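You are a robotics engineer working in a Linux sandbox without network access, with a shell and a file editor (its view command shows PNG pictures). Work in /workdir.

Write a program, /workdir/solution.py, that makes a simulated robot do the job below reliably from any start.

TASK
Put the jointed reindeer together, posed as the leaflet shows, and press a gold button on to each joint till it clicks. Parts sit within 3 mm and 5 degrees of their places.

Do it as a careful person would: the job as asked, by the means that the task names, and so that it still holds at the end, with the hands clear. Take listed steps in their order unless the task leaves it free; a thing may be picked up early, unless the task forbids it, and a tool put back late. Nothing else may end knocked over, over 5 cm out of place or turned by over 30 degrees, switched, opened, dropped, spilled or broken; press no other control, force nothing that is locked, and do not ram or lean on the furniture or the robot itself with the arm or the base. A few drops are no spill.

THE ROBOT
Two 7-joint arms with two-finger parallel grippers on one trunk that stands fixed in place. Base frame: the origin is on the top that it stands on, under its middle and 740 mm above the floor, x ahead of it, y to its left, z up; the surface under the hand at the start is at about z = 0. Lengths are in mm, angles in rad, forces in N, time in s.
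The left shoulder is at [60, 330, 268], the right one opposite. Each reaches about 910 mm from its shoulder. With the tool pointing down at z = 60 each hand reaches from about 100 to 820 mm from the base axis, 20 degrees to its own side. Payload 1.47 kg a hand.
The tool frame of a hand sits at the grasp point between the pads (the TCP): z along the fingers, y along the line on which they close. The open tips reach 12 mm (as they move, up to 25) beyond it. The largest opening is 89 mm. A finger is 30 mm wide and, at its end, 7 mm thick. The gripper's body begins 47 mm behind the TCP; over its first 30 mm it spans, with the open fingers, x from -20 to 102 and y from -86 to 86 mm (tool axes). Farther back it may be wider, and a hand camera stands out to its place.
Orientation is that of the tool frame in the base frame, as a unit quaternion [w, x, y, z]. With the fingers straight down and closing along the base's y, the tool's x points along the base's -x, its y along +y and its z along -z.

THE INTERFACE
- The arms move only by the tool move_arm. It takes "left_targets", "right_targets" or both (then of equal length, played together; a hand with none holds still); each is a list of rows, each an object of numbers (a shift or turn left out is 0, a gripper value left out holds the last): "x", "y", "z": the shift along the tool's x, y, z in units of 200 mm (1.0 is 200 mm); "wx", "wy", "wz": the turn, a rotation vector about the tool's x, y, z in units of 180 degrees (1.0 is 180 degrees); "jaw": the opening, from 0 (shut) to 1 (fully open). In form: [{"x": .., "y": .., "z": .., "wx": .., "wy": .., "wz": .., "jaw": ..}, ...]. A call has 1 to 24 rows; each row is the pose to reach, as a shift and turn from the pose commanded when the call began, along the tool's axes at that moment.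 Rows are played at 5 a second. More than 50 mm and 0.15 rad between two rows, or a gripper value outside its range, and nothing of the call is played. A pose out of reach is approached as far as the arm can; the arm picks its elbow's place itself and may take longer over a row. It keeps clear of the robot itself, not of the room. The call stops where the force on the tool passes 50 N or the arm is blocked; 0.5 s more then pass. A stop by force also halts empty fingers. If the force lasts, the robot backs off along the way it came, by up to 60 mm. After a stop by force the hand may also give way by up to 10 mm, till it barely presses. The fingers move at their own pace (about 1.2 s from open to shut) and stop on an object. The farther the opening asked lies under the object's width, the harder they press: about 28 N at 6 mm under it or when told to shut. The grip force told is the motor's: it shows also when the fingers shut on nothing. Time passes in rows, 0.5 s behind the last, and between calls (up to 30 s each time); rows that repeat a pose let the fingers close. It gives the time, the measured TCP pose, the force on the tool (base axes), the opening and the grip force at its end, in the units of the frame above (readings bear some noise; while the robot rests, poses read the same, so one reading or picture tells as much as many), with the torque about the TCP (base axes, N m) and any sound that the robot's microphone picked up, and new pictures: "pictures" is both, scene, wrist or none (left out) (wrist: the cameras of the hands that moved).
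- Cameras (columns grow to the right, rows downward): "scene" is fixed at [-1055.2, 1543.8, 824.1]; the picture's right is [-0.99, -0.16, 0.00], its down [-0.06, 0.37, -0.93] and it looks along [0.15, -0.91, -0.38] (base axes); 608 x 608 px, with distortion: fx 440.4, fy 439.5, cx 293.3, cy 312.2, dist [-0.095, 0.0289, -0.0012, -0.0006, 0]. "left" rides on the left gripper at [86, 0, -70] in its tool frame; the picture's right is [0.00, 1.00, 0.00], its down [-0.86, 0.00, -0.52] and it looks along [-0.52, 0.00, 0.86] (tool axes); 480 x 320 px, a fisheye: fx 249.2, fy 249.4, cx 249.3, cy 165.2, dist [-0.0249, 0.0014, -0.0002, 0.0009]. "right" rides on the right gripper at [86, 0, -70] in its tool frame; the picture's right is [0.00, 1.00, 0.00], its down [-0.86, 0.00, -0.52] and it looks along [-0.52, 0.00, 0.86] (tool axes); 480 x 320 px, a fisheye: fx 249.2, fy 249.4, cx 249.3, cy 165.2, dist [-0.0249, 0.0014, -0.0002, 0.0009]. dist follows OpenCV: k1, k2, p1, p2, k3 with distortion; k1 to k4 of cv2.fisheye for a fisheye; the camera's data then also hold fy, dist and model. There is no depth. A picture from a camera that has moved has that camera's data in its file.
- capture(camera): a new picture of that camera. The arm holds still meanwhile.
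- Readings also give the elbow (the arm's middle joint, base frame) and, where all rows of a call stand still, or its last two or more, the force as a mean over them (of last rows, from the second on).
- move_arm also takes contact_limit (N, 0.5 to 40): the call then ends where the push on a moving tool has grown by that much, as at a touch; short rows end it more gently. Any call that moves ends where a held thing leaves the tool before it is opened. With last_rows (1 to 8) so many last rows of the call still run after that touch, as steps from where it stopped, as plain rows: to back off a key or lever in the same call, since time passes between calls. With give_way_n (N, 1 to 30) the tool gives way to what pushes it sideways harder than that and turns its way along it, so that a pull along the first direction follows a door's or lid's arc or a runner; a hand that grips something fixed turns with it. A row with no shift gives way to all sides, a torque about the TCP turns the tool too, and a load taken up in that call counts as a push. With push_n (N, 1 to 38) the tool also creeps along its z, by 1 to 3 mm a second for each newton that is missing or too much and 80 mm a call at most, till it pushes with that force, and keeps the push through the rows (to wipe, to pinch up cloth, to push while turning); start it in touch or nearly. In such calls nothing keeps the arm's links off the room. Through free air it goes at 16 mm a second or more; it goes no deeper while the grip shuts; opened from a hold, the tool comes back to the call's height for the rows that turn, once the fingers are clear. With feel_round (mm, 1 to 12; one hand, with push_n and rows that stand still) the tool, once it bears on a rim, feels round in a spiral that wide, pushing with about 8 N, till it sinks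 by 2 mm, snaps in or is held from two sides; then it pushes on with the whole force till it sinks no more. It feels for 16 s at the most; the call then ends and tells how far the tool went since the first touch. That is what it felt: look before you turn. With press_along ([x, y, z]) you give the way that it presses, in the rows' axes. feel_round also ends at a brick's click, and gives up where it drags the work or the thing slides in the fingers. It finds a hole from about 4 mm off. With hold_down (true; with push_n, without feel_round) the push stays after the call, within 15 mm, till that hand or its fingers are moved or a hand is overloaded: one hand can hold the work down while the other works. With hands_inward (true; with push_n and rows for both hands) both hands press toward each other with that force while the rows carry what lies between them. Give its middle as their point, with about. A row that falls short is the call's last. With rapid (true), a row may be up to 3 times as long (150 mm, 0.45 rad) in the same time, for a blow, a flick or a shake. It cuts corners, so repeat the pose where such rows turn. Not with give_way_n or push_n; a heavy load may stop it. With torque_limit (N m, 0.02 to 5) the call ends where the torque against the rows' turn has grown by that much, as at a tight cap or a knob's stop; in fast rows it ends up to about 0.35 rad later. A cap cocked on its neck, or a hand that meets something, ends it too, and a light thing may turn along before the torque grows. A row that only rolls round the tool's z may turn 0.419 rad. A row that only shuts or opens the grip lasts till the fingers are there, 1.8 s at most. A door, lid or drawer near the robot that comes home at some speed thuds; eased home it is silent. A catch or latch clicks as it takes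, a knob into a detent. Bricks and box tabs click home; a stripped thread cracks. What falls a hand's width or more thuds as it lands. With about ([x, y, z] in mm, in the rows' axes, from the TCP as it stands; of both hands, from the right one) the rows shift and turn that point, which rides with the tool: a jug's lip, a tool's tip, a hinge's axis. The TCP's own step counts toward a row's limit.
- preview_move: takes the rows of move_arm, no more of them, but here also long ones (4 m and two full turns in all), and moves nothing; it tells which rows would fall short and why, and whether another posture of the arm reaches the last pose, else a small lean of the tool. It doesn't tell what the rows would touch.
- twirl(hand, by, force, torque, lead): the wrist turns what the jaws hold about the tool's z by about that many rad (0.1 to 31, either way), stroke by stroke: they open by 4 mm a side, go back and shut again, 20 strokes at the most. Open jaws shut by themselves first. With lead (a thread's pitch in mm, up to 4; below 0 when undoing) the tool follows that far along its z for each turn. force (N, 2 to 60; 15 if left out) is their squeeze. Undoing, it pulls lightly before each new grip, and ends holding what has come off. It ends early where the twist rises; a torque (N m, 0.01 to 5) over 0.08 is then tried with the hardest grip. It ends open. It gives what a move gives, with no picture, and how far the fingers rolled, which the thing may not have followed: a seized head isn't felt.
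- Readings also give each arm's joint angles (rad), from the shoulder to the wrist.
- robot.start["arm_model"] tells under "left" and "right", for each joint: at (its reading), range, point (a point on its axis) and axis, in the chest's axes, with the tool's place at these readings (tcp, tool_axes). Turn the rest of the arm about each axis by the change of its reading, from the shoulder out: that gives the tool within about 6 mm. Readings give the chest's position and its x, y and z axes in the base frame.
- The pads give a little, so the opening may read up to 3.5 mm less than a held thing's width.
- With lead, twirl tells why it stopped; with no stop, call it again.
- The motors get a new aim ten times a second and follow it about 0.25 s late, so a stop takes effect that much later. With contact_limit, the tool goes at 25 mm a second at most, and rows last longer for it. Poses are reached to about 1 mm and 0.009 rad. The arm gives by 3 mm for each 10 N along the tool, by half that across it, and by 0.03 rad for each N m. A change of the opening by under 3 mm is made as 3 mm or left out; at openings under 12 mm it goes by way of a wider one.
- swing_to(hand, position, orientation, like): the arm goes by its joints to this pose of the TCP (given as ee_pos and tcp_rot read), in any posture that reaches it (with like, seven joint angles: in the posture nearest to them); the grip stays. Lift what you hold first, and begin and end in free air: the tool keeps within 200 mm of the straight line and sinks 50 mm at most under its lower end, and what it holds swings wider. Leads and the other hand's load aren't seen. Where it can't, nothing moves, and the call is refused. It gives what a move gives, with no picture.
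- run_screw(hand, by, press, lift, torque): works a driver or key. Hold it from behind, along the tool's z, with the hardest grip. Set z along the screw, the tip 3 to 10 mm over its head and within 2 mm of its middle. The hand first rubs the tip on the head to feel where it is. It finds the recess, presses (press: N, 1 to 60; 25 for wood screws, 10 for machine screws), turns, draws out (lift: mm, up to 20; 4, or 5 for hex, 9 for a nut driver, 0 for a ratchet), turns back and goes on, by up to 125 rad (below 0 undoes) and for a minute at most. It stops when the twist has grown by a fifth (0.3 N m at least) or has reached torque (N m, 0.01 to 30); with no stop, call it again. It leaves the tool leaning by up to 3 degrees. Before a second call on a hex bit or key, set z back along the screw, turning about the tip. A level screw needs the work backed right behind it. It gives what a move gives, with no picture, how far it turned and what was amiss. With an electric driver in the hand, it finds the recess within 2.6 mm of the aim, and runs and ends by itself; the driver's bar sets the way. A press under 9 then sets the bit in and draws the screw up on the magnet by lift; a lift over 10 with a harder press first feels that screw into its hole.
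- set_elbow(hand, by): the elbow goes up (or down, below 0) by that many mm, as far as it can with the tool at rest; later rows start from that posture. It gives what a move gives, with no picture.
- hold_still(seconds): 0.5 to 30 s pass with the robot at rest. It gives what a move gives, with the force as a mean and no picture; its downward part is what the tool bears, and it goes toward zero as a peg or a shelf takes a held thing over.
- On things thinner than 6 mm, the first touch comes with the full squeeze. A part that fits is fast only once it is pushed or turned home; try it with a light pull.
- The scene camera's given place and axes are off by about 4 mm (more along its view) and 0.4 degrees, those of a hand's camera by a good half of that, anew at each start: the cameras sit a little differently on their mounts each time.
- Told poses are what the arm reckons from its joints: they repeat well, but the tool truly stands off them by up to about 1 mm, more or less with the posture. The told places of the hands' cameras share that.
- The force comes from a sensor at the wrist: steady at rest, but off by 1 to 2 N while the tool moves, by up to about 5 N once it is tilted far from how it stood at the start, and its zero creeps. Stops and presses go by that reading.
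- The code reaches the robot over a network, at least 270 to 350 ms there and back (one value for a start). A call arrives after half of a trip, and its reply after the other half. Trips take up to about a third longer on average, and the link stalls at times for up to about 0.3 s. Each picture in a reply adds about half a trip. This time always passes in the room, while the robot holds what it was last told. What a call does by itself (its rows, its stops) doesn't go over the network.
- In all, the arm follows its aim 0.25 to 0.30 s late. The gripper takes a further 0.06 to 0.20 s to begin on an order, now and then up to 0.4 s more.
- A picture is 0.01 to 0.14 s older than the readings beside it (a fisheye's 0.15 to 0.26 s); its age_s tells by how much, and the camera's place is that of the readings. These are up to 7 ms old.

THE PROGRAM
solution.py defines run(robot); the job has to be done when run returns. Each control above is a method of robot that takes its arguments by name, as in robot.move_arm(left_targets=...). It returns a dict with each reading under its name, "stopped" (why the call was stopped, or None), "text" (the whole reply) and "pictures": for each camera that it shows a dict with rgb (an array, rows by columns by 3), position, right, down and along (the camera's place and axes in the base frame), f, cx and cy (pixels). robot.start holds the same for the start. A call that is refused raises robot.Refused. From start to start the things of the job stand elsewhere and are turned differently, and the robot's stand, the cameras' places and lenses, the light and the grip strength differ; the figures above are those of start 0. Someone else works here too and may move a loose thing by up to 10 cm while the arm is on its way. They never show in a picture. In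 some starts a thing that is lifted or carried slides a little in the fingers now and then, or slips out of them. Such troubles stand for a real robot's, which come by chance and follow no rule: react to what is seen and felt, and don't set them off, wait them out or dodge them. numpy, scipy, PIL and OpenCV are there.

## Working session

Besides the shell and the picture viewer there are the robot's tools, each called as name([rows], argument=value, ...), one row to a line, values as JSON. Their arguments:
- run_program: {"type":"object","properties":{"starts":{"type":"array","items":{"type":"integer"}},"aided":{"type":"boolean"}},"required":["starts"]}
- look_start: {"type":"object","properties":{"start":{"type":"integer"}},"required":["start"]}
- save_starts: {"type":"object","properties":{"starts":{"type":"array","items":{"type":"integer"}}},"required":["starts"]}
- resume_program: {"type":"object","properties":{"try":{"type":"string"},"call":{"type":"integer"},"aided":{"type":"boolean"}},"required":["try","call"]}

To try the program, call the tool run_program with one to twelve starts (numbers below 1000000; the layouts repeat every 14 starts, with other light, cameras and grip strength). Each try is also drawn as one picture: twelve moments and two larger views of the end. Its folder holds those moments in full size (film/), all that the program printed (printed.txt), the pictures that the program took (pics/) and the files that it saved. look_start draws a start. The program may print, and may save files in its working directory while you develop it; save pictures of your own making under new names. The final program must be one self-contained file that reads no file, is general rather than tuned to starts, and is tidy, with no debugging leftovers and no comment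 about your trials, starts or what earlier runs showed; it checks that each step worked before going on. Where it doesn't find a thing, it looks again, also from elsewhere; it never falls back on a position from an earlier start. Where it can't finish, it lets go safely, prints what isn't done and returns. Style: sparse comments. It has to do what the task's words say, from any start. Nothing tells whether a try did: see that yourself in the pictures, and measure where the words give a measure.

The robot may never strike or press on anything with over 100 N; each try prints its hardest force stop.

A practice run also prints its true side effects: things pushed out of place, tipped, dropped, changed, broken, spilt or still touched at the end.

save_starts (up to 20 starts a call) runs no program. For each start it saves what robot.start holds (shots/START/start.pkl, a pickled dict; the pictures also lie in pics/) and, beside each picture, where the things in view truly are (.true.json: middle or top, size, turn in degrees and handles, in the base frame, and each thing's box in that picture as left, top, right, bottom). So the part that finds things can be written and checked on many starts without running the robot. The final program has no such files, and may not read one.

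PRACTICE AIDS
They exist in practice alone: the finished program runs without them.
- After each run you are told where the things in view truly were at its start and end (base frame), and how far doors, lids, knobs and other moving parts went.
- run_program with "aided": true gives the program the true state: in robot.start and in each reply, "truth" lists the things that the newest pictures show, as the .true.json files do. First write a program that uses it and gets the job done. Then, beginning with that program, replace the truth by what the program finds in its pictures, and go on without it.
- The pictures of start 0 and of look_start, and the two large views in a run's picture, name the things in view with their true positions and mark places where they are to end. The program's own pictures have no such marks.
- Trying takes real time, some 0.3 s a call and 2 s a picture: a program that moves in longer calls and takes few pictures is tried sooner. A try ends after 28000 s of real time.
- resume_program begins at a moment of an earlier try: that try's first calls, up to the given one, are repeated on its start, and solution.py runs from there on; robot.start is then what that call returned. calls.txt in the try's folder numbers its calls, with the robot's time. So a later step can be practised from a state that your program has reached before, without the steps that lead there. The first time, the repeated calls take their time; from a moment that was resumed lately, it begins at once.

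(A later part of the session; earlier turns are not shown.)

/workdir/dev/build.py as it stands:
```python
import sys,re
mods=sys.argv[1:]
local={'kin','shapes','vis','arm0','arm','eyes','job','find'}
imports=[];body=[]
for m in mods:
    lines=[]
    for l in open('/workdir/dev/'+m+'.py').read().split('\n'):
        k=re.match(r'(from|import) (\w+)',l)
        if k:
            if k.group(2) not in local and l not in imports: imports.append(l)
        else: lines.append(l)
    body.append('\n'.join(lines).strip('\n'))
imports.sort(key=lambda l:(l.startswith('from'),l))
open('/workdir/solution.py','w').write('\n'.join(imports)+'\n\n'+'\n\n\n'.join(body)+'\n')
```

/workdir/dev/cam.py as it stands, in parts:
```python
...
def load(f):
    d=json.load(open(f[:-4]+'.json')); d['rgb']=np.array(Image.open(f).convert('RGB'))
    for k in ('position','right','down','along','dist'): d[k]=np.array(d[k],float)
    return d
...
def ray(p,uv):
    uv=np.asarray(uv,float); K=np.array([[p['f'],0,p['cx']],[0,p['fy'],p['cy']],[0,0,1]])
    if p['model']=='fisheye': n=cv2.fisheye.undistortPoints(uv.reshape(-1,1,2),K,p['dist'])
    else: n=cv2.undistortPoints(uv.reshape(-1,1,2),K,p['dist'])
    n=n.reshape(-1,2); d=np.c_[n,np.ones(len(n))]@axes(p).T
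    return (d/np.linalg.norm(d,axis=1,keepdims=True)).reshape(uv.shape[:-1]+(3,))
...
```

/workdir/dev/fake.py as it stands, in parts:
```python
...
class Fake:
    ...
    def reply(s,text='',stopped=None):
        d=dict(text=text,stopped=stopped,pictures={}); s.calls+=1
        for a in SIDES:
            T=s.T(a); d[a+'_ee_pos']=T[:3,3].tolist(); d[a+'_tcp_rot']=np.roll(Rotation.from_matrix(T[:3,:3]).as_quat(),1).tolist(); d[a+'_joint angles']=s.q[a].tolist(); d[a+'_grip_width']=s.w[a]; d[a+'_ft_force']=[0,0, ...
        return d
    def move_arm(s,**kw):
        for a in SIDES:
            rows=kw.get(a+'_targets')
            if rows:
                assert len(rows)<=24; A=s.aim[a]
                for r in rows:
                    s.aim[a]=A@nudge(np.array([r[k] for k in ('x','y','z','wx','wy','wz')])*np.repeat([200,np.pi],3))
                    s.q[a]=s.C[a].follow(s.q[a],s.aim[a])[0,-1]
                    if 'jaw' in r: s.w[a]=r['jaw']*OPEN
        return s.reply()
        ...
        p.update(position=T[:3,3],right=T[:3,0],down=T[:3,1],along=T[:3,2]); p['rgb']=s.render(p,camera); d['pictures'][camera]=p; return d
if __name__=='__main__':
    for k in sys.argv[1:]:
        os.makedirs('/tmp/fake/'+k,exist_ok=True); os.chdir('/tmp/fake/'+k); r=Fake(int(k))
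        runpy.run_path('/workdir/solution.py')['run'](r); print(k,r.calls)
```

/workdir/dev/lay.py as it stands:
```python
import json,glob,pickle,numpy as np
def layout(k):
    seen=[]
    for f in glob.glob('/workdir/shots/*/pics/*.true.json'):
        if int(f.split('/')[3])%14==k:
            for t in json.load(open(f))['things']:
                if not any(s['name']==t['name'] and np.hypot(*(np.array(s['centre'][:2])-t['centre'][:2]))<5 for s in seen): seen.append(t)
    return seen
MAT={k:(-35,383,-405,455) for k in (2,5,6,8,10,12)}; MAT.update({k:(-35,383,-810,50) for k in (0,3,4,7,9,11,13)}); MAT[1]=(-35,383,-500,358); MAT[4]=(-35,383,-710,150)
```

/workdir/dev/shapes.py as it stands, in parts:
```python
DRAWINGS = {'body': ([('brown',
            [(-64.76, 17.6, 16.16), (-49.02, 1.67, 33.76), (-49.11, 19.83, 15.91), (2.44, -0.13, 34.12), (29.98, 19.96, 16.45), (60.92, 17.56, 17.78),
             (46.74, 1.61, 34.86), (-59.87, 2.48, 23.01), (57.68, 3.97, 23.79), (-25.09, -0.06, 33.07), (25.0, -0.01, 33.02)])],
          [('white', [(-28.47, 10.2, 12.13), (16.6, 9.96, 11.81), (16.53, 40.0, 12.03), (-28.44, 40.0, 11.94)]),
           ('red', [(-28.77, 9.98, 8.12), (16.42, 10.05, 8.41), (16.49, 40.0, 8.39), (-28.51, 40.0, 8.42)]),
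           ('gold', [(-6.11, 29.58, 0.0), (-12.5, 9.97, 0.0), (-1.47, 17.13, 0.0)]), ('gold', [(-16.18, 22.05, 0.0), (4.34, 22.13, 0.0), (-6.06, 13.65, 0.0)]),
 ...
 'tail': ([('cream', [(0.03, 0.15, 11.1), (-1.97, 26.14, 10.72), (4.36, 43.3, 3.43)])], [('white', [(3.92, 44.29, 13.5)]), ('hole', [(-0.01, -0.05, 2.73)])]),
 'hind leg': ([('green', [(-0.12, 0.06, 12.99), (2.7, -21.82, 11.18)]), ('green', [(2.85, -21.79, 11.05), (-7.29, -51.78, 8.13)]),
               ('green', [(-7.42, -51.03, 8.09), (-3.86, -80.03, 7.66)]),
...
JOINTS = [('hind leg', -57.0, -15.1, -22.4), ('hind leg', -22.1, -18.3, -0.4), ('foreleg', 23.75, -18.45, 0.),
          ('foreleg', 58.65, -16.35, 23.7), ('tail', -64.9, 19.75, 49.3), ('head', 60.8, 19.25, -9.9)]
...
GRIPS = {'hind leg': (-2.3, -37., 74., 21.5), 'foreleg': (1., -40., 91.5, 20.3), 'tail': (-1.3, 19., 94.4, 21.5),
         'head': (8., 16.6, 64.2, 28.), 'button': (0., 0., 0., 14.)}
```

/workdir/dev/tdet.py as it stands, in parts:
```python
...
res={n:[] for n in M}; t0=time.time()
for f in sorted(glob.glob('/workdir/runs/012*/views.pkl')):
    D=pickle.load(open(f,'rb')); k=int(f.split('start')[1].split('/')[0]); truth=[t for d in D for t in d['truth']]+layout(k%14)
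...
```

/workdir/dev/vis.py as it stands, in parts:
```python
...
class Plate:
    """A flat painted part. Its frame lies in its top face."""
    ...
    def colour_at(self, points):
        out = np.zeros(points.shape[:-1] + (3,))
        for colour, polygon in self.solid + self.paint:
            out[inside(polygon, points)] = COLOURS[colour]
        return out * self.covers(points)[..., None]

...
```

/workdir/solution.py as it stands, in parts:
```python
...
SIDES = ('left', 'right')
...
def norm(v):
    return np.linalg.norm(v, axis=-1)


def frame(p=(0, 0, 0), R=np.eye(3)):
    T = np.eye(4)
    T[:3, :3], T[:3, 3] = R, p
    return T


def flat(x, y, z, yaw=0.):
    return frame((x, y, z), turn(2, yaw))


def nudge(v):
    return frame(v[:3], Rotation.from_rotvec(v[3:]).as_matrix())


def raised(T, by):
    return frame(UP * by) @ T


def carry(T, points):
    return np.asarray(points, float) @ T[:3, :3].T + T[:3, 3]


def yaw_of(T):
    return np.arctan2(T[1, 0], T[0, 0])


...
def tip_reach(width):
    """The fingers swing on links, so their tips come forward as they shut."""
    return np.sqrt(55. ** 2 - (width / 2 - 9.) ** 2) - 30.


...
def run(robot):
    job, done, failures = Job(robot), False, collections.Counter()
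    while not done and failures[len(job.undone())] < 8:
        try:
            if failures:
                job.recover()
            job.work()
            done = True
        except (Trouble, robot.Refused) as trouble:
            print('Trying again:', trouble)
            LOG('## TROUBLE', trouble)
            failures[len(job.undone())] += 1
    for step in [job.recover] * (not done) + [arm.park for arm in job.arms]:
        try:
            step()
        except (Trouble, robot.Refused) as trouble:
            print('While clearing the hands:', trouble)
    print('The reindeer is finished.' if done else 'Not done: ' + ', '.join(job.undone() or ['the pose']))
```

```bash
cd /workdir/dev; cat >> shapes.py <<'EOF'
BUTTON_ORDER = (4, 5, 0, 1, 2, 3)
PEG, SPARE, DETOUR = 5., 13., 25.
PROBES = [(0, 0), (0, 0), (1.2, 0), (-1.2, 0), (0, 1.2), (0, -1.2), (2.4, 0), (-2.4, 0)]
EOF
cat > sim.py <<'EOF'
import os; os.environ['OMP_NUM_THREADS']='1'; os.environ['OPENBLAS_NUM_THREADS']='1'
from fake import *
from vis import *
from lay import layout
import cam,glob,time
cv2.setNumThreads(1)
PL={n:Plate(n) for n in DRAWINGS}
g=np.mgrid[-100:100:.25,-100:100:.25,0:1].transpose(1,2,3,0)[:,:,0]
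if os.path.exists('/tmp/tex.pkl'): TEX=pickle.load(open('/tmp/tex.pkl','rb'))
else:
    TEX={n:np.vstack([m.colour_at(g[i:i+50]) for i in range(0,800,50)]).astype(np.uint8) for n,m in PL.items()}; pickle.dump(TEX,open('/tmp/tex.pkl','wb'))
def centre(n):
    P=np.vstack([p for _,p in PL[n].solid]); return np.r_[(P.max(0)+P.min(0))/2,0]
def real(k):
    L=layout(k)
    for f in glob.glob('/workdir/runs/012*/views.pkl'):
        if int(f.split('start')[1].split('/')[0])%14==k:
            for d in pickle.load(open(f,'rb')):
                for t in d['truth']:
                    if 'button' in t['name'] and all(norm(np.array(t['centre'])-u['centre'])>5 for u in L): L.append(t)
    th=[];rests=[]
    for t in L:
        n=t['name'].replace('reindeer ','').replace('snap ',''); T=flat(*t['centre'][:2],0,np.radians(t['yaw']))
        if n in PL: th.append([n,raised(T,4 if n=='body' else 16)@frame(-centre(n))])
        elif n=='button': th.append([n,raised(T,8.3)])
        elif 'rest' in n: rests.append((T,np.array(t['size'][:2])/2))
    W=flat(350,-45,0,np.pi) if k==1 else flat(0,0 if k in (2,5,6,8,10,12) else -305 if k==4 else -405,0)
    return th,rests,W
COL=np.array([[60,330],[60,-330],[0,0.]])
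def rdist(r,p): return norm(np.maximum(np.abs(carry(inv(r[0]),np.r_[p[:2],0])[:2])-r[1],0))
def make(seed):
    rng=np.random.default_rng(seed); U=rng.uniform
    while True:
        if seed<14: th,rests,W=real(seed)
        else:
            W=[flat(0,0,0),flat(0,-405,0),flat(0,-405,0),flat(0,-305,0),flat(0,-200,0),flat(350,-45,0,np.pi),flat(350,300,0,np.pi)][seed%7]
            B=W@flat(U(140,220),U(-25,45),4,-np.pi/2+U(-.6,.6)); A=W@flat(U(150,280),U(250,315),0,U(-.6,.6)); H=W@flat(U(130,285),U(-260,-195),0,U(-.6,.6))
            th=[['body',B]]+[[n,A@flat(0,y,16,-np.pi/2)@frame(-centre(n))] for n,y in (('hind leg',86),('foreleg',29),('hind leg',-29),('foreleg',-86))]
            th+=[[n,H@flat(x,y,16,-np.pi/2)@frame(-centre(n))] for n,x,y in (('head',3,-40),('tail',-12,56))]
            rests=[(A,np.array([45,105])),(H,np.array([45,80]))]
        B=[t[1] for t in th if t[0]=='body'][0]; obs=rests+[(B,np.array([82,36]))]
        if seed>=14 and min(rdist(r,c) for r in obs for c in COL)<65: continue
        while sum(t[0]=='button' for t in th)<6:
            p=carry(W,(U(-22,175),U(-270,280),8.3))
            if abs(carry(inv(W),p)[1])>65 and min(rdist(r,p) for r in obs)>25 and norm(COL-p[:2]).min()>76 and all(norm(t[1][:3,3]-p)>33 for t in th): th.append(['button',frame(p)])
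        return th,rests,W
class Sim(Fake):
    def __init__(s,seed):
        super().__init__(seed if seed<14 else [10,0,3,4,4,1,1][seed%7]); s.th,s.rests,s.W=make(seed); s.held={a:None for a in SIDES}; s.snapped=[]; s.rng=np.random.default_rng(seed)
        p=dict(s.start['pictures']['left'],right=[1,0,0],down=[0,1,0],along=[0,0,1]); p['dist']=np.array(p['dist']); s.rays=cam.ray(p,np.dstack(np.indices((320,480))[::-1])).reshape(-1,3).astype(np.float32)
        s.fix={a:nudge(s.rng.normal(size=6)*np.repeat([1.2,.003],3)) for a in SIDES}; s.body=[t for t in s.th if t[0]=='body'][0]
    def render(s,pic,a):
        C=s.T(a)@s.mount@s.fix[a]
        def hit(T,sel=slice(None)):
            L=(inv(T)@C).astype(np.float32); d=s.rays[sel]@L[:3,:3].T; return L[:2,3]+d[:,:2]*(L[2,3]/np.maximum(-d[:,2:],1e-3))
        p=hit(s.W); im=np.full((len(p),3),200.); im[p[:,0]<-47]=70; im[(p[:,0]>-35)&(p[:,0]<385)&(p[:,1]>-405)&(p[:,1]<455)]=(105,113,122)
        for T,h in s.rests: im[(np.abs(hit(raised(T,5)))<h).all(1)]=(195,158,112)
        for n,T in sorted(s.th,key=lambda t:t[1][2,3]):
            c=carry(inv(C),T[:3,3]); sel=np.flatnonzero(s.rays@c/norm(c)>np.cos(np.arcsin(min((14 if n=='button' else 105)/norm(c),1))))
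            if n=='button':
                for z in np.linspace(-8.3,0,9): im[sel[norm(hit(T@frame((0,0,z)),sel))<7]]=(200,150,70) if z==0 else (120,85,35)
            else:
                i=np.clip(((hit(T,sel)+100)*4).round(),0,799).astype(int); c=TEX[n][i[:,0],i[:,1]]; im[sel[c.any(1)]]=c[c.any(1)]
        return (cv2.GaussianBlur(im.reshape(320,480,3),(0,0),.8)+s.rng.normal(size=(320,480,1))*2).clip(0,255).astype(np.uint8)
    def reply(s,**kw):
        for a,h in s.held.items():
            if h: h[0][1]=s.T(a)@h[1]
        return super().reply(**kw)
    def move_arm(s,**kw):
        a=[a for a in SIDES if a+'_targets' in kw][0]; w0=s.w[a]; super().move_arm(**kw); s.calls-=1; text=''; T=s.T(a); h=s.held[a]
        if s.w[a]==0 and w0>0:
            for t in s.th:
                for x,y,z,w in ([(j[1],j[2],5,5) for j in JOINTS] if t[0]=='body' else [(*GRIPS[t[0]][:2],0,GRIPS[t[0]][3])]):
                    c=carry(inv(T)@t[1],(x,y,z))
                    if abs(c[0])<16 and abs(c[1])<(w0-w)/2 and 10<c[2]<tip_reach(w): s.held[a]=(t,flat(0,-c[1],0)@inv(T)@t[1]); s.w[a]=w
        elif h:
            n,P=h[0]; on=min(norm(carry(s.body[1],(j[1],j[2],0))[:2]-P[:2,3]) for j in JOINTS)<1.4
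            if s.w[a]>w0: s.held[a]=None; h[0][1]=flat(*P[:2,3],(8.3+8*on) if n=='button' else 4+4*on,yaw_of(P))
            elif n=='button' and on and P[2,3]<15: text='heard: snap'; s.snapped.append(1)
        return s.reply(text=text)
if __name__=='__main__':
    for k in sys.argv[1:]:
        os.makedirs('/tmp/fake/'+k,exist_ok=True); os.chdir('/tmp/fake/'+k); r=Sim(int(k)); t=time.time(); print('--- seed',k)
        open('things.txt','w').write('\n'.join('%s %s %d'%(n,T[:2,3].round(),np.degrees(yaw_of(T))) for n,T in r.th))
        runpy.run_path('/workdir/solution.py')['run'](r); print('    calls',r.calls,'snaps',len(r.snapped),'cpu %d'%(time.time()-t),flush=True)
EOF
python3 build.py kin shapes vis arm dbg0 job; timeout 550 python3 sim.py 10; grep "##" /tmp/fake/10/log.txt | cut -c1-200 | head -50
```

```text
Traceback (most recent call last):
  File "/workdir/dev/sim.py", line 3, in <module>
    from vis import *
  File "/workdir/dev/vis.py", line 4, in <module>
    from shapes import *
  File "/workdir/dev/shapes.py", line 32, in <module>
    MAT_SIZE = np.array([420., 860.])
               ^^
NameError: name 'np' is not defined
```

```bash
cd /workdir/dev; sed -i '1i import numpy as np' shapes.py; python3 build.py kin shapes vis arm dbg0 job; timeout 550 python3 sim.py 10; grep "##" /tmp/fake/10/log.txt | cut -c1-200 | head -40
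```

```text
--- seed 10
Trying again: the hind leg cannot be brought to its place
Trying again: the hind leg cannot be brought to its place
Trying again: the hind leg cannot be brought to its place
Trying again: the hind leg cannot be brought to its place
Trying again: the hind leg cannot be brought to its place
Trying again: the hind leg cannot be brought to its place
Trying again: the hind leg cannot be brought to its place
Trying again: the hind leg cannot be brought to its place
Not done: hind leg, foreleg, foreleg, tail, head, button on the hind leg, button on the hind leg, button on the foreleg, button on the foreleg, button on the tail, button on the head
    calls 568 snaps 0 cpu 61
   11 ## mat [ -32. -408.] [388. 452.] [np.float64(4.372389968557743), np.float64(5.341727439965585)] 0.33516244685897506
   14 ## leads body [array([195., -24.])]
   17 ## leads head [array([ 226., -292.])]
   20 ## leads tail [array([ 198., -201.])]
   23 ## leads hind leg [array([306., 334.]), array([267., 229.])]
   26 ## leads foreleg [array([246., 172.]), array([284., 279.])]
   27 ## leads button [array([138., 242.]), array([163., 276.]), array([  76., -223.]), array([  33., -131.]), array([  46., -179.]), array([ 25., 210.]), array([351., 339.])]
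   28 ## found body 0.98 [192.3 -23.9   4. ] yaw -91.2 tilt [0. 0.]
   28 ## body [192.3  -23.89   4.  ] yaw -91.2 tilt [0. 0.] 1.0
   28 ## body [189.06 -23.28   4.  ] yaw -91.1 tilt [0. 0.] 1.0
   28 ## body [192.32 -24.83   4.  ] yaw -91.0 tilt [-0. -0.] 1.0
   29 ## body [191.16 -21.73   4.  ] yaw -91.1 tilt [ 0. -0.] 1.0
   29 ## cal left [-1.28 -0.92 -0.94] [ 0.46 -1.05  0.66] 0.9992520568436799 [np.float64(-1.0), np.float64(1.6), np.float64(-2.6)]
   29 ## body [189.6  -22.71   4.  ] yaw -91.1 tilt [-0. -0.] 1.0
   29 ## body [192.34 -22.99   4.  ] yaw -91.2 tilt [ 0. -0.] 1.0
   29 ## body [190.74 -25.17   4.  ] yaw -91.1 tilt [ 0. -0.] 1.0
   29 ## cal right [0.95 1.08 0.54] [-1.03 -1.88 -2.08] 0.9992325402916347 [np.float64(2.1), np.float64(-0.0), np.float64(-2.1)]
   32 ## room 0.0 0.0 0.0 0.0 16.0 [291.72 244.12 136.08] stay [0.]
   33 ## found hind leg 0.94 [342.21 321.32  16.  ] yaw -109.0 tilt [ 0. -0.]
   33 ## pick hind leg [-0.03 -0.01 -0.  ] yaw 0.0 tilt [-0. -0.] 1.0 [ -2.3  -37.    21.57] yaw -106.0 tilt [0. 0.]
   33 ## held [-0.11  0.18  0.  ] yaw -0.0 tilt [0. 0.] 1.0
   34 ## held [-0.01  0.    0.  ] yaw -0.0 tilt [0. 0.] 1.0
   34 ## body [190.87 -23.43   4.  ] yaw -91.1 tilt [ 0. -0.] 1.0
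   34 ## thread 0 0 1.9583328700889524e-06 [-0.  0.]
   34 ## body [190.92 -23.69   4.  ] yaw -91.1 tilt [ 0. -0.] 1.0
   34 ## measure 0 [-0.04  0.24 -0.01] yaw 0.3 tilt [-0.2  1.2] 1.0
   35 ## found hind leg 0.94 [304.21 214.29  16.  ] yaw -109.0 tilt [-0. -0.]
   35 ## pick hind leg [-0.02 -0.02  0.  ] yaw 0.0 tilt [-0. -0.] 1.0 [ -2.3  -37.    21.57] yaw -106.0 tilt [0. 0.]
   37 ## found hind leg 0.94 [332.24  14.31   4.  ] yaw -90.0 tilt [ 0. -0.]
   37 ## pick hind leg [ 0.   -0.02  0.  ] yaw -0.0 tilt [-0. -0.] 1.0 [ -2.3  -37.    21.57] yaw -106.0 tilt [0. 0.]
   38 ## found hind leg 0.94 [297.64  52.21   4.  ] yaw 0.0 tilt [ 0. -0.]
   38 ## pick hind leg [ 0.03  0.02 -0.  ] yaw 0.0 tilt [0. 0.] 0.99 [ -2.3  -37.    21.57] yaw 74.0 tilt [0. 0.]
   38 ## TROUBLE the hind leg cannot be brought to its place
   39 ## found body 0.9 [190.84 -23.61   4.  ] yaw -91.0 tilt [ 0. -0.]
   39 ## body [190.84 -23.61   4.  ] yaw -91.0 tilt [ 0. -0.] 0.97
   39 ## measure 0 [-0.12 -0.45  0.  ] yaw -0.3 tilt [-0.  1.] 1.0
   40 ## found hind leg 0.94 [297.63  52.15   4.  ] yaw 0.0 tilt [-0. -0.]
   40 ## pick hind leg [0.08 0.07 0.  ] yaw -0.1 tilt [ 0. -0.] 1.0 [ -2.3  -37.    21.57] yaw 74.0 tilt [0. 0.]
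   41 ## found hind leg 0.94 [297.61  52.2    4.  ] yaw 0.0 tilt [ 0. -0.]
   41 ## pick hind leg [ 0.02  0.02 -0.  ] yaw 0.0 tilt [0. 0.] 0.99 [ -2.3  -37.    21.57] yaw 74.0 tilt [0. 0.]
```

```bash
cd /workdir/dev; wc -l *.py; cat kin.py
```

```text
  149 arm.py
   14 build.py
   29 cam.py
   13 dbg.py
    9 dbg0.py
   14 e7.py
   36 fake.py
   23 fitshapes.py
  490 job.py
  310 kin.py
    9 lay.py
   23 leaf.py
   14 leaf2.py
   13 mont.py
   37 refine.py
   44 shapes.py
   85 sim.py
   19 tdet.py
  319 vis.py
 1650 total
import numpy as np
from numpy.linalg import inv
from scipy.spatial.transform import Rotation

SIDES = ('left', 'right')
UP = np.array([0., 0., 1.])
OPEN = 88.9
HEADINGS = np.linspace(0, 2 * np.pi, 12, endpoint=False)
LENS = np.array([86., 0., -70.])
SIGHT = np.array([-0.517, 0., 0.856])
EFFORT = np.array([0.8, 0.8, 0.7, 0.7, 0.7, 0.5, 0.25])
LEAST_GAP, TRAVEL_GAP, TRAVEL_FLOOR = 5., 22., 26.

# Capsules (link, end, end, radius) of the right arm stretched upward, from its shoulder.
ARM_SHAPE = [(1, (0, -15, 0), (0, -15, 0), 52), (2, (0, 65, 0), (0, 65, 0), 50), (2, (0, 70, 40), (0, 60, 110), 45),
             (2, (0, 20, 130), (0, 0, 165), 50), (3, (0, 0, 190), (52, 10, 293), 50),
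             (4, (52, -60, 293), (-20, -55, 375), 45), (4, (-25, -30, 400), (-25, 0, 420), 48),
             (5, (-25, 0, 460), (-25, 0, 510), 42), (5, (-25, -45, 540), (-25, -62, 635), 34),
             (6, (-25, 0, 635), (-101, 0, 640), 42), (6, (-101, 0, 670), (-101, 0, 720), 40)]
HAND_SHAPE = [((0, 0, -140), (0, 0, -85), 40), ((0, -22, -85), (0, 22, -85), 34), ((50, 0, -112), (80, 0, -85), 13),
              ((88, 0, -76), (88, 0, -76), 20)]
FOOT_SHAPE = [((0, 0, -260), (0, 0, -35), 50), ((-60, 0, -235), (-78, 0, -235), 24)]
MAST_SHAPE = [((0, 0, 10), (0, 0, 45), 56), ((-95, 0, 92), (50, 0, 92), 34), ((0, 0, 110), (-155, 0, 690), 27),
              ((-120, -30, 790), (-120, 30, 790), 65)]


def turn(axis, angle):
    angle = np.asarray(angle, float)
    i, j = (axis + 1) % 3, (axis + 2) % 3
    R = np.zeros(angle.shape + (3, 3))
    R[..., axis, axis] = 1
    R[..., i, i] = R[..., j, j] = np.cos(angle)
    R[..., j, i] = np.sin(angle)
    R[..., i, j] = -np.sin(angle)
    return R


def wrap(angle):
    return (angle + np.pi) % (2 * np.pi) - np.pi


def apply(R, v):
    return (R @ np.asarray(v, float)[..., None])[..., 0]


def back(R):
    return np.swapaxes(R, -1, -2)


def norm(v):
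    return np.linalg.norm(v, axis=-1)


def frame(p=(0, 0, 0), R=np.eye(3)):
    T = np.eye(4)
    T[:3, :3], T[:3, 3] = R, p
    return T


def flat(x, y, z, yaw=0.):
    return frame((x, y, z), turn(2, yaw))


def nudge(v):
    return frame(v[:3], Rotation.from_rotvec(v[3:]).as_matrix())


def raised(T, by):
    return frame(UP * by) @ T


def carry(T, points):
    return np.asarray(points, float) @ T[:3, :3].T + T[:3, 3]


def yaw_of(T):
    return np.arctan2(T[1, 0], T[0, 0])


def spin_of(T):
    return Rotation.from_matrix(T[:3, :3]).as_rotvec()


def pointing(heading, lean=0.):
    """Fingers down, the camera's side toward the heading; a lean raises the camera."""
    return turn(2, heading) @ turn(1, -lean) @ np.diag([1., -1., -1.])


def tip_reach(width):
    """The fingers swing on links, so their tips come forward as they shut."""
    return np.sqrt(55. ** 2 - (width / 2 - 9.) ** 2) - 30.


def balls_of(capsules):
    out = []
    for a, b, r in capsules:
        a, b = np.array(a, float), np.array(b, float)
        out += [[*p, r] for p in np.linspace(a, b, int(np.ceil(norm(b - a) / r / 0.9)) + 1)]
    return np.array(out)


def hand_balls(width):
    y, z = width / 2, tip_reach(width)
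    fingers = [c for s in (-1, 1) for c in (
        ((-6, s * (y + 2), z - 7), (6, s * (y + 2), z - 7), 8), ((0, s * (y + 2), z - 22), (0, s * (y + 4), z - 34), 15),
        ((0, s * (y + 18), z - 52), (0, s * (y + 25), z - 65), 17))]
    return balls_of(HAND_SHAPE + fingers)


def gaps(a, ra, b, rb):
    d2 = (a * a).sum(-1)[..., :, None] + (b * b).sum(-1)[..., None, :] - 2 * a @ back(b)
    return np.sqrt(np.maximum(d2, 0)) - ra[:, None] - rb


class Chain:
    """One arm's kinematics, from the model that the robot tells."""

    def __init__(self, start, side):
        model = start['arm_model'][side]
        chest, origin = np.array(start['chest axes']).T, np.array(start['chest position'])
        axes, points = np.array(model['axis']) @ chest.T, np.array(model['point']) @ chest.T + origin
        tcp, tool = chest @ model['tcp'] + origin, chest @ np.array(model['tool_axes']).T
        for k, angle in enumerate(model['at']):
            R, p = Rotation.from_rotvec(-angle * axes[k] / norm(axes[k])).as_matrix(), points[k].copy()
            axes[k:], points[k:] = axes[k:] @ R.T, (points[k:] - p) @ R.T + p
            tcp, tool = R @ (tcp - p) + p, R @ tool
        self.points, self.tcp, self.tool = points, tcp, Rotation.from_matrix(tool).as_matrix()
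        self.shoulder = points[0]
        self.about = np.abs(axes).argmax(1)
        self.sign = np.sign(axes[range(7), self.about])
        self.low, self.high = np.array(model['range']).T
        parts = [(link, balls_of([shape])) for link, *shape in ARM_SHAPE]
        self.link = np.concatenate([[link] * len(b) for link, b in parts])
        self.shape = np.vstack([b for _, b in parts]) * [1, self.sign[0], 1, 1] + [*self.shoulder, 0]
        self.foot = balls_of(FOOT_SHAPE) + [*self.shoulder, 0]

    def frames(self, q):
        q = np.asarray(q, float)
        R, t = [np.broadcast_to(np.eye(3), q.shape[:-1] + (3, 3))], [np.zeros(q.shape[:-1] + (3,))]
        for k, p in enumerate(self.points):
            step = turn(self.about[k], self.sign[k] * q[..., k])
            t.append(t[-1] + apply(R[-1], p - step @ p))
            R.append(R[-1] @ step)
        return np.stack(R, -3), np.stack(t, -2)

    def pose(self, q):
        R, t = self.frames(q)
        return R[..., 7, :, :] @ self.tcp + t[..., 7, :], R[..., 7, :, :] @ self.tool

    def balls(self, q, hand):
        R, t = self.frames(q)
        link = np.r_[self.link, [7] * len(hand)]
        rest = np.vstack([self.shape[:, :3], hand[:, :3] @ self.tool.T + self.tcp])
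        return apply(R[..., link, :, :], rest) + t[..., link, :], np.r_[self.shape[:, 3], hand[:, 3]], link

    def slack(self, q):
        return np.minimum(q - self.low, self.high - q).min(-1)

    def postures(self, T, step=0.04):
        """All postures for a pose, swept over the last joint."""
        p, R = T[:3, 3], T[:3, :3]
        S, E, W, F = self.points[[0, 3, 4, 6]]
        u, v, G = E - S, W - E, R @ self.tool.T
        q7 = np.tile(np.arange(self.low[6], self.high[6], step), 2)
        branch = np.repeat([1, -1], len(q7) // 2)
        G6 = G @ turn(2, -q7)
        reach = S - p - G @ (F - self.tcp) - G6 @ (W - F)
        with np.errstate(invalid='ignore'):
            bend = np.arccos(((reach ** 2).sum(1) - u @ u - v @ v) / (2 * norm(u) * norm(v)))
            q4 = np.arctan2(u[0], u[2]) - np.arctan2(v[0], v[2]) + bend
            s4, s6 = -turn(1, -q4) @ u - v, apply(back(G6), reach)
            q6 = wrap(branch * np.arccos(s4[:, 2] / np.hypot(s6[:, 0], s6[:, 2])) - np.arctan2(s6[:, 0], s6[:, 2]))
        s5 = apply(turn(1, q6), s6)
        q5 = wrap(np.arctan2(s4[:, 1], s4[:, 0]) - np.arctan2(s5[:, 1], s5[:, 0]))
        G3 = G6 @ back(turn(1, q4) @ turn(2, q5) @ turn(1, q6))
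        q1, q3 = np.arctan2(G3[:, 1, 2], G3[:, 0, 2]), np.arctan2(G3[:, 2, 1], -G3[:, 2, 0])
        q2 = np.arccos(np.clip(G3[:, 2, 2], -1, 1))
        q = np.vstack([np.c_[q1, q2, q3, q4, q5, q6, q7],
                       np.c_[wrap(q1 + np.pi), -q2, wrap(q3 + np.pi), q4, q5, q6, q7]]) * self.sign
        q = q[np.isfinite(q).all(1)]
        return q[self.slack(q) > 0.03]

    def follow(self, q, T):
        """The postures passed when the tool goes straight to a pose with the least joint motion."""
        q, p, R = np.array(q, float, ndmin=2), T[:3, 3], T[:3, :3]
        p0, R0 = self.pose(q)
        spin = Rotation.from_matrix(R @ back(R0)).as_rotvec()
        count = int(max(norm(p - p0).max() / 15, norm(spin).max() / 0.08)) + 1
        path = []
        for share in np.r_[np.arange(1, count + 1) / count, 1]:
            F, t = self.frames(q)
            at, tool = F[:, 7] @ self.tcp + t[:, 7], F[:, 7] @ self.tool
            axes = np.stack([F[:, k, :, self.about[k]] * self.sign[k] for k in range(7)], 1)
            arms = at[:, None] - apply(F[:, :7], self.points) - t[:, :7]
            J = back(np.concatenate([np.cross(axes, arms) / 300, axes], 2))
            aim = Rotation.from_rotvec(spin * share).as_matrix() @ R0
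            miss = np.c_[(p0 + (p - p0) * share - at) / 300, Rotation.from_matrix(aim @ back(tool)).as_rotvec()]
            q = q + (back(J) @ np.linalg.solve(J @ back(J) + 1e-4 * np.eye(6), miss[..., None]))[..., 0]
            path.append(q)
        return np.stack(path, 1)


class Room:
    """The space that the arms may use: a box, less the stands behind the mat's closed sides."""

    def __init__(self, low, high, edges=()):
        self.low, self.high, self.edges = np.array(low, float), np.array(high, float), edges

    def gap(self, c, r):
        free = np.minimum(c[..., :2] - self.low, self.high - c[..., :2]).min(-1)
        for way, edge in self.edges:
            front = (way * (edge - c[..., 0]) + 0.36 * c[..., 2]) * 0.94
            free = np.minimum(free, np.maximum(front, c[..., 2] - 270))
        return free - r


class Space:
    """Clearance and paths for one arm while the other stands still."""

    def __init__(self, chain, hand, fixed, room):
        self.chain, self.hand, self.fixed, self.room = chain, hand, fixed, room

    def clearance(self, q):
        c, r, link = self.chain.balls(q, self.hand)
        foot, moving = self.chain.foot, link > 1
        out = [gaps(c[..., moving, :], r[moving], self.fixed[:, :3], self.fixed[:, 3]).min((-1, -2)) - 12,
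               gaps(c[..., link > 2, :], r[link > 2], foot[:, :3], foot[:, 3]).min((-1, -2)) - 14,
               self.room.gap(c, r).min(-1), (c[..., link < 7, 2] - r[link < 7]).min(-1) - 40]
        for a, b in ((link > 4, link < 3), (link == 7, (link == 3) | (link == 4))):
            out.append(gaps(c[..., a, :], r[a], c[..., b, :], r[b]).min((-1, -2)) - 14)
        return np.min(out, 0)

    def lowest(self, q):
        c, r, link = self.chain.balls(q, self.hand)
        return (c[..., 2] - r)[..., link > 2].min(-1)

    def strain(self, path):
        """How tight and how awkward runs of postures are; infinite where they can't be played."""
        clear, slack, q = self.clearance(path).min(1), self.chain.slack(path).min(1), path[:, 0]
        R, t = self.chain.frames(q)
        elbow = (R[:, 3] @ self.chain.points[3] + t[:, 3])[:, 2]
        total = (np.maximum(35 - clear, 0) ** 2 / 80 + np.maximum(0.3 - slack, 0) * 15 + np.maximum(480 - elbow, 0) / 60
                 + 0.7 * np.abs(q[:, 4]) + 2 * np.maximum(np.abs(q[:, 2]) - 1.2, 0) + 5 * np.maximum(1.5 - q[:, 3], 0)
                 + 2 * np.abs(np.diff(path, axis=1)).sum(1)[:, :6].max(1))
        return np.where((clear > LEAST_GAP) & (slack > 0.06), total, np.inf)

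    def choices(self, poses, now=None, keep=10):
        """(cost, posture at the first pose) of the ways to run through the poses in straight lines."""
        def cost(path):
            return self.strain(path) + (0 if now is None else np.abs(path[:, 0] - now) @ EFFORT)

        q = self.chain.postures(poses[-1])
        first = cost(q[:, None])
        picked = []
        while len(picked) < keep and np.isfinite(first).any():
            picked.append(q[first.argmin()])
            first[np.abs(q - picked[-1]).max(1) < 0.2] = np.inf
        if not picked:
            return []
        path = np.array(picked)[:, None]
        for pose in poses[-2::-1]:
            path = np.concatenate([self.chain.follow(path[:, 0], pose)[:, ::-1], path], 1)
        q = path[:, 0]
        total = cost(path) + np.maximum(TRAVEL_GAP - self.clearance(q), 0)
        good = np.isfinite(total) & (norm(self.chain.pose(q)[0] - poses[0][:3, 3]) < 2)
        return list(zip(total[good], q[good]))

    def route(self, start, goal, rng, gap, floor, tries=300):
        """Postures that lead from start to goal along free straight lines in joint space, or None."""
        ends = np.array([start, goal])
        have, height = self.clearance(ends), self.lowest(ends)

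        def free(a, b):
            q = np.linspace(a, b, int(np.abs(b - a) @ EFFORT / 0.035) + 2)
            away = np.maximum(np.abs(q[:, None] - ends)[..., :6].max(-1) - 0.1, 0)
            bad = np.flatnonzero((self.clearance(q) < np.minimum((have + 25 * away).min(1), gap) - 2)
                                 | (self.lowest(q) < np.minimum((height + 25 * away).min(1), floor) - 2))
            return (q[-1], True) if not len(bad) else (q[max(bad[0] - 2, 0)], False)

        if free(start, goal)[1]:
            return [start, goal]
        trees = [[(start, None)], [(goal, None)]]
        for n in range(tries):
            spread = rng.uniform(0.1, min(0.3 + n / 60, 1.5))
            aim = np.clip(start + (goal - start) * rng.random() + spread * rng.normal(size=7),
                          self.chain.low + 0.1, self.chain.high - 0.1)
            for tree in trees[::1 if n % 2 else -1]:
                near = tree[int((np.abs(np.array([node[0] for node in tree]) - aim) @ EFFORT).argmin())]
                aim, met = free(near[0], aim)
                tree.append((aim, near))
            if met:
                break
        else:
            return None
        path = []
        for tree in trees:
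            node, path = tree[-1], path[::-1]
            while node:
                path.append(node[0])
                node = node[1]
        for _ in range(40):
            i, j = sorted(rng.choice(len(path) - 1, 2))
            a, b = (path[k] + (path[k + 1] - path[k]) * rng.random() for k in (i, j))
            if j > i and free(a, b)[1]:
                path[i + 1:j + 1] = [a, b]
        out = [0]
        while out[-1] < len(path) - 1:
            last = out[-1]
            out.append(next(j for j in range(len(path) - 1, last, -1) if j == last + 1 or free(path[last], path[j])[1]))
        return [path[i] for i in out]
```

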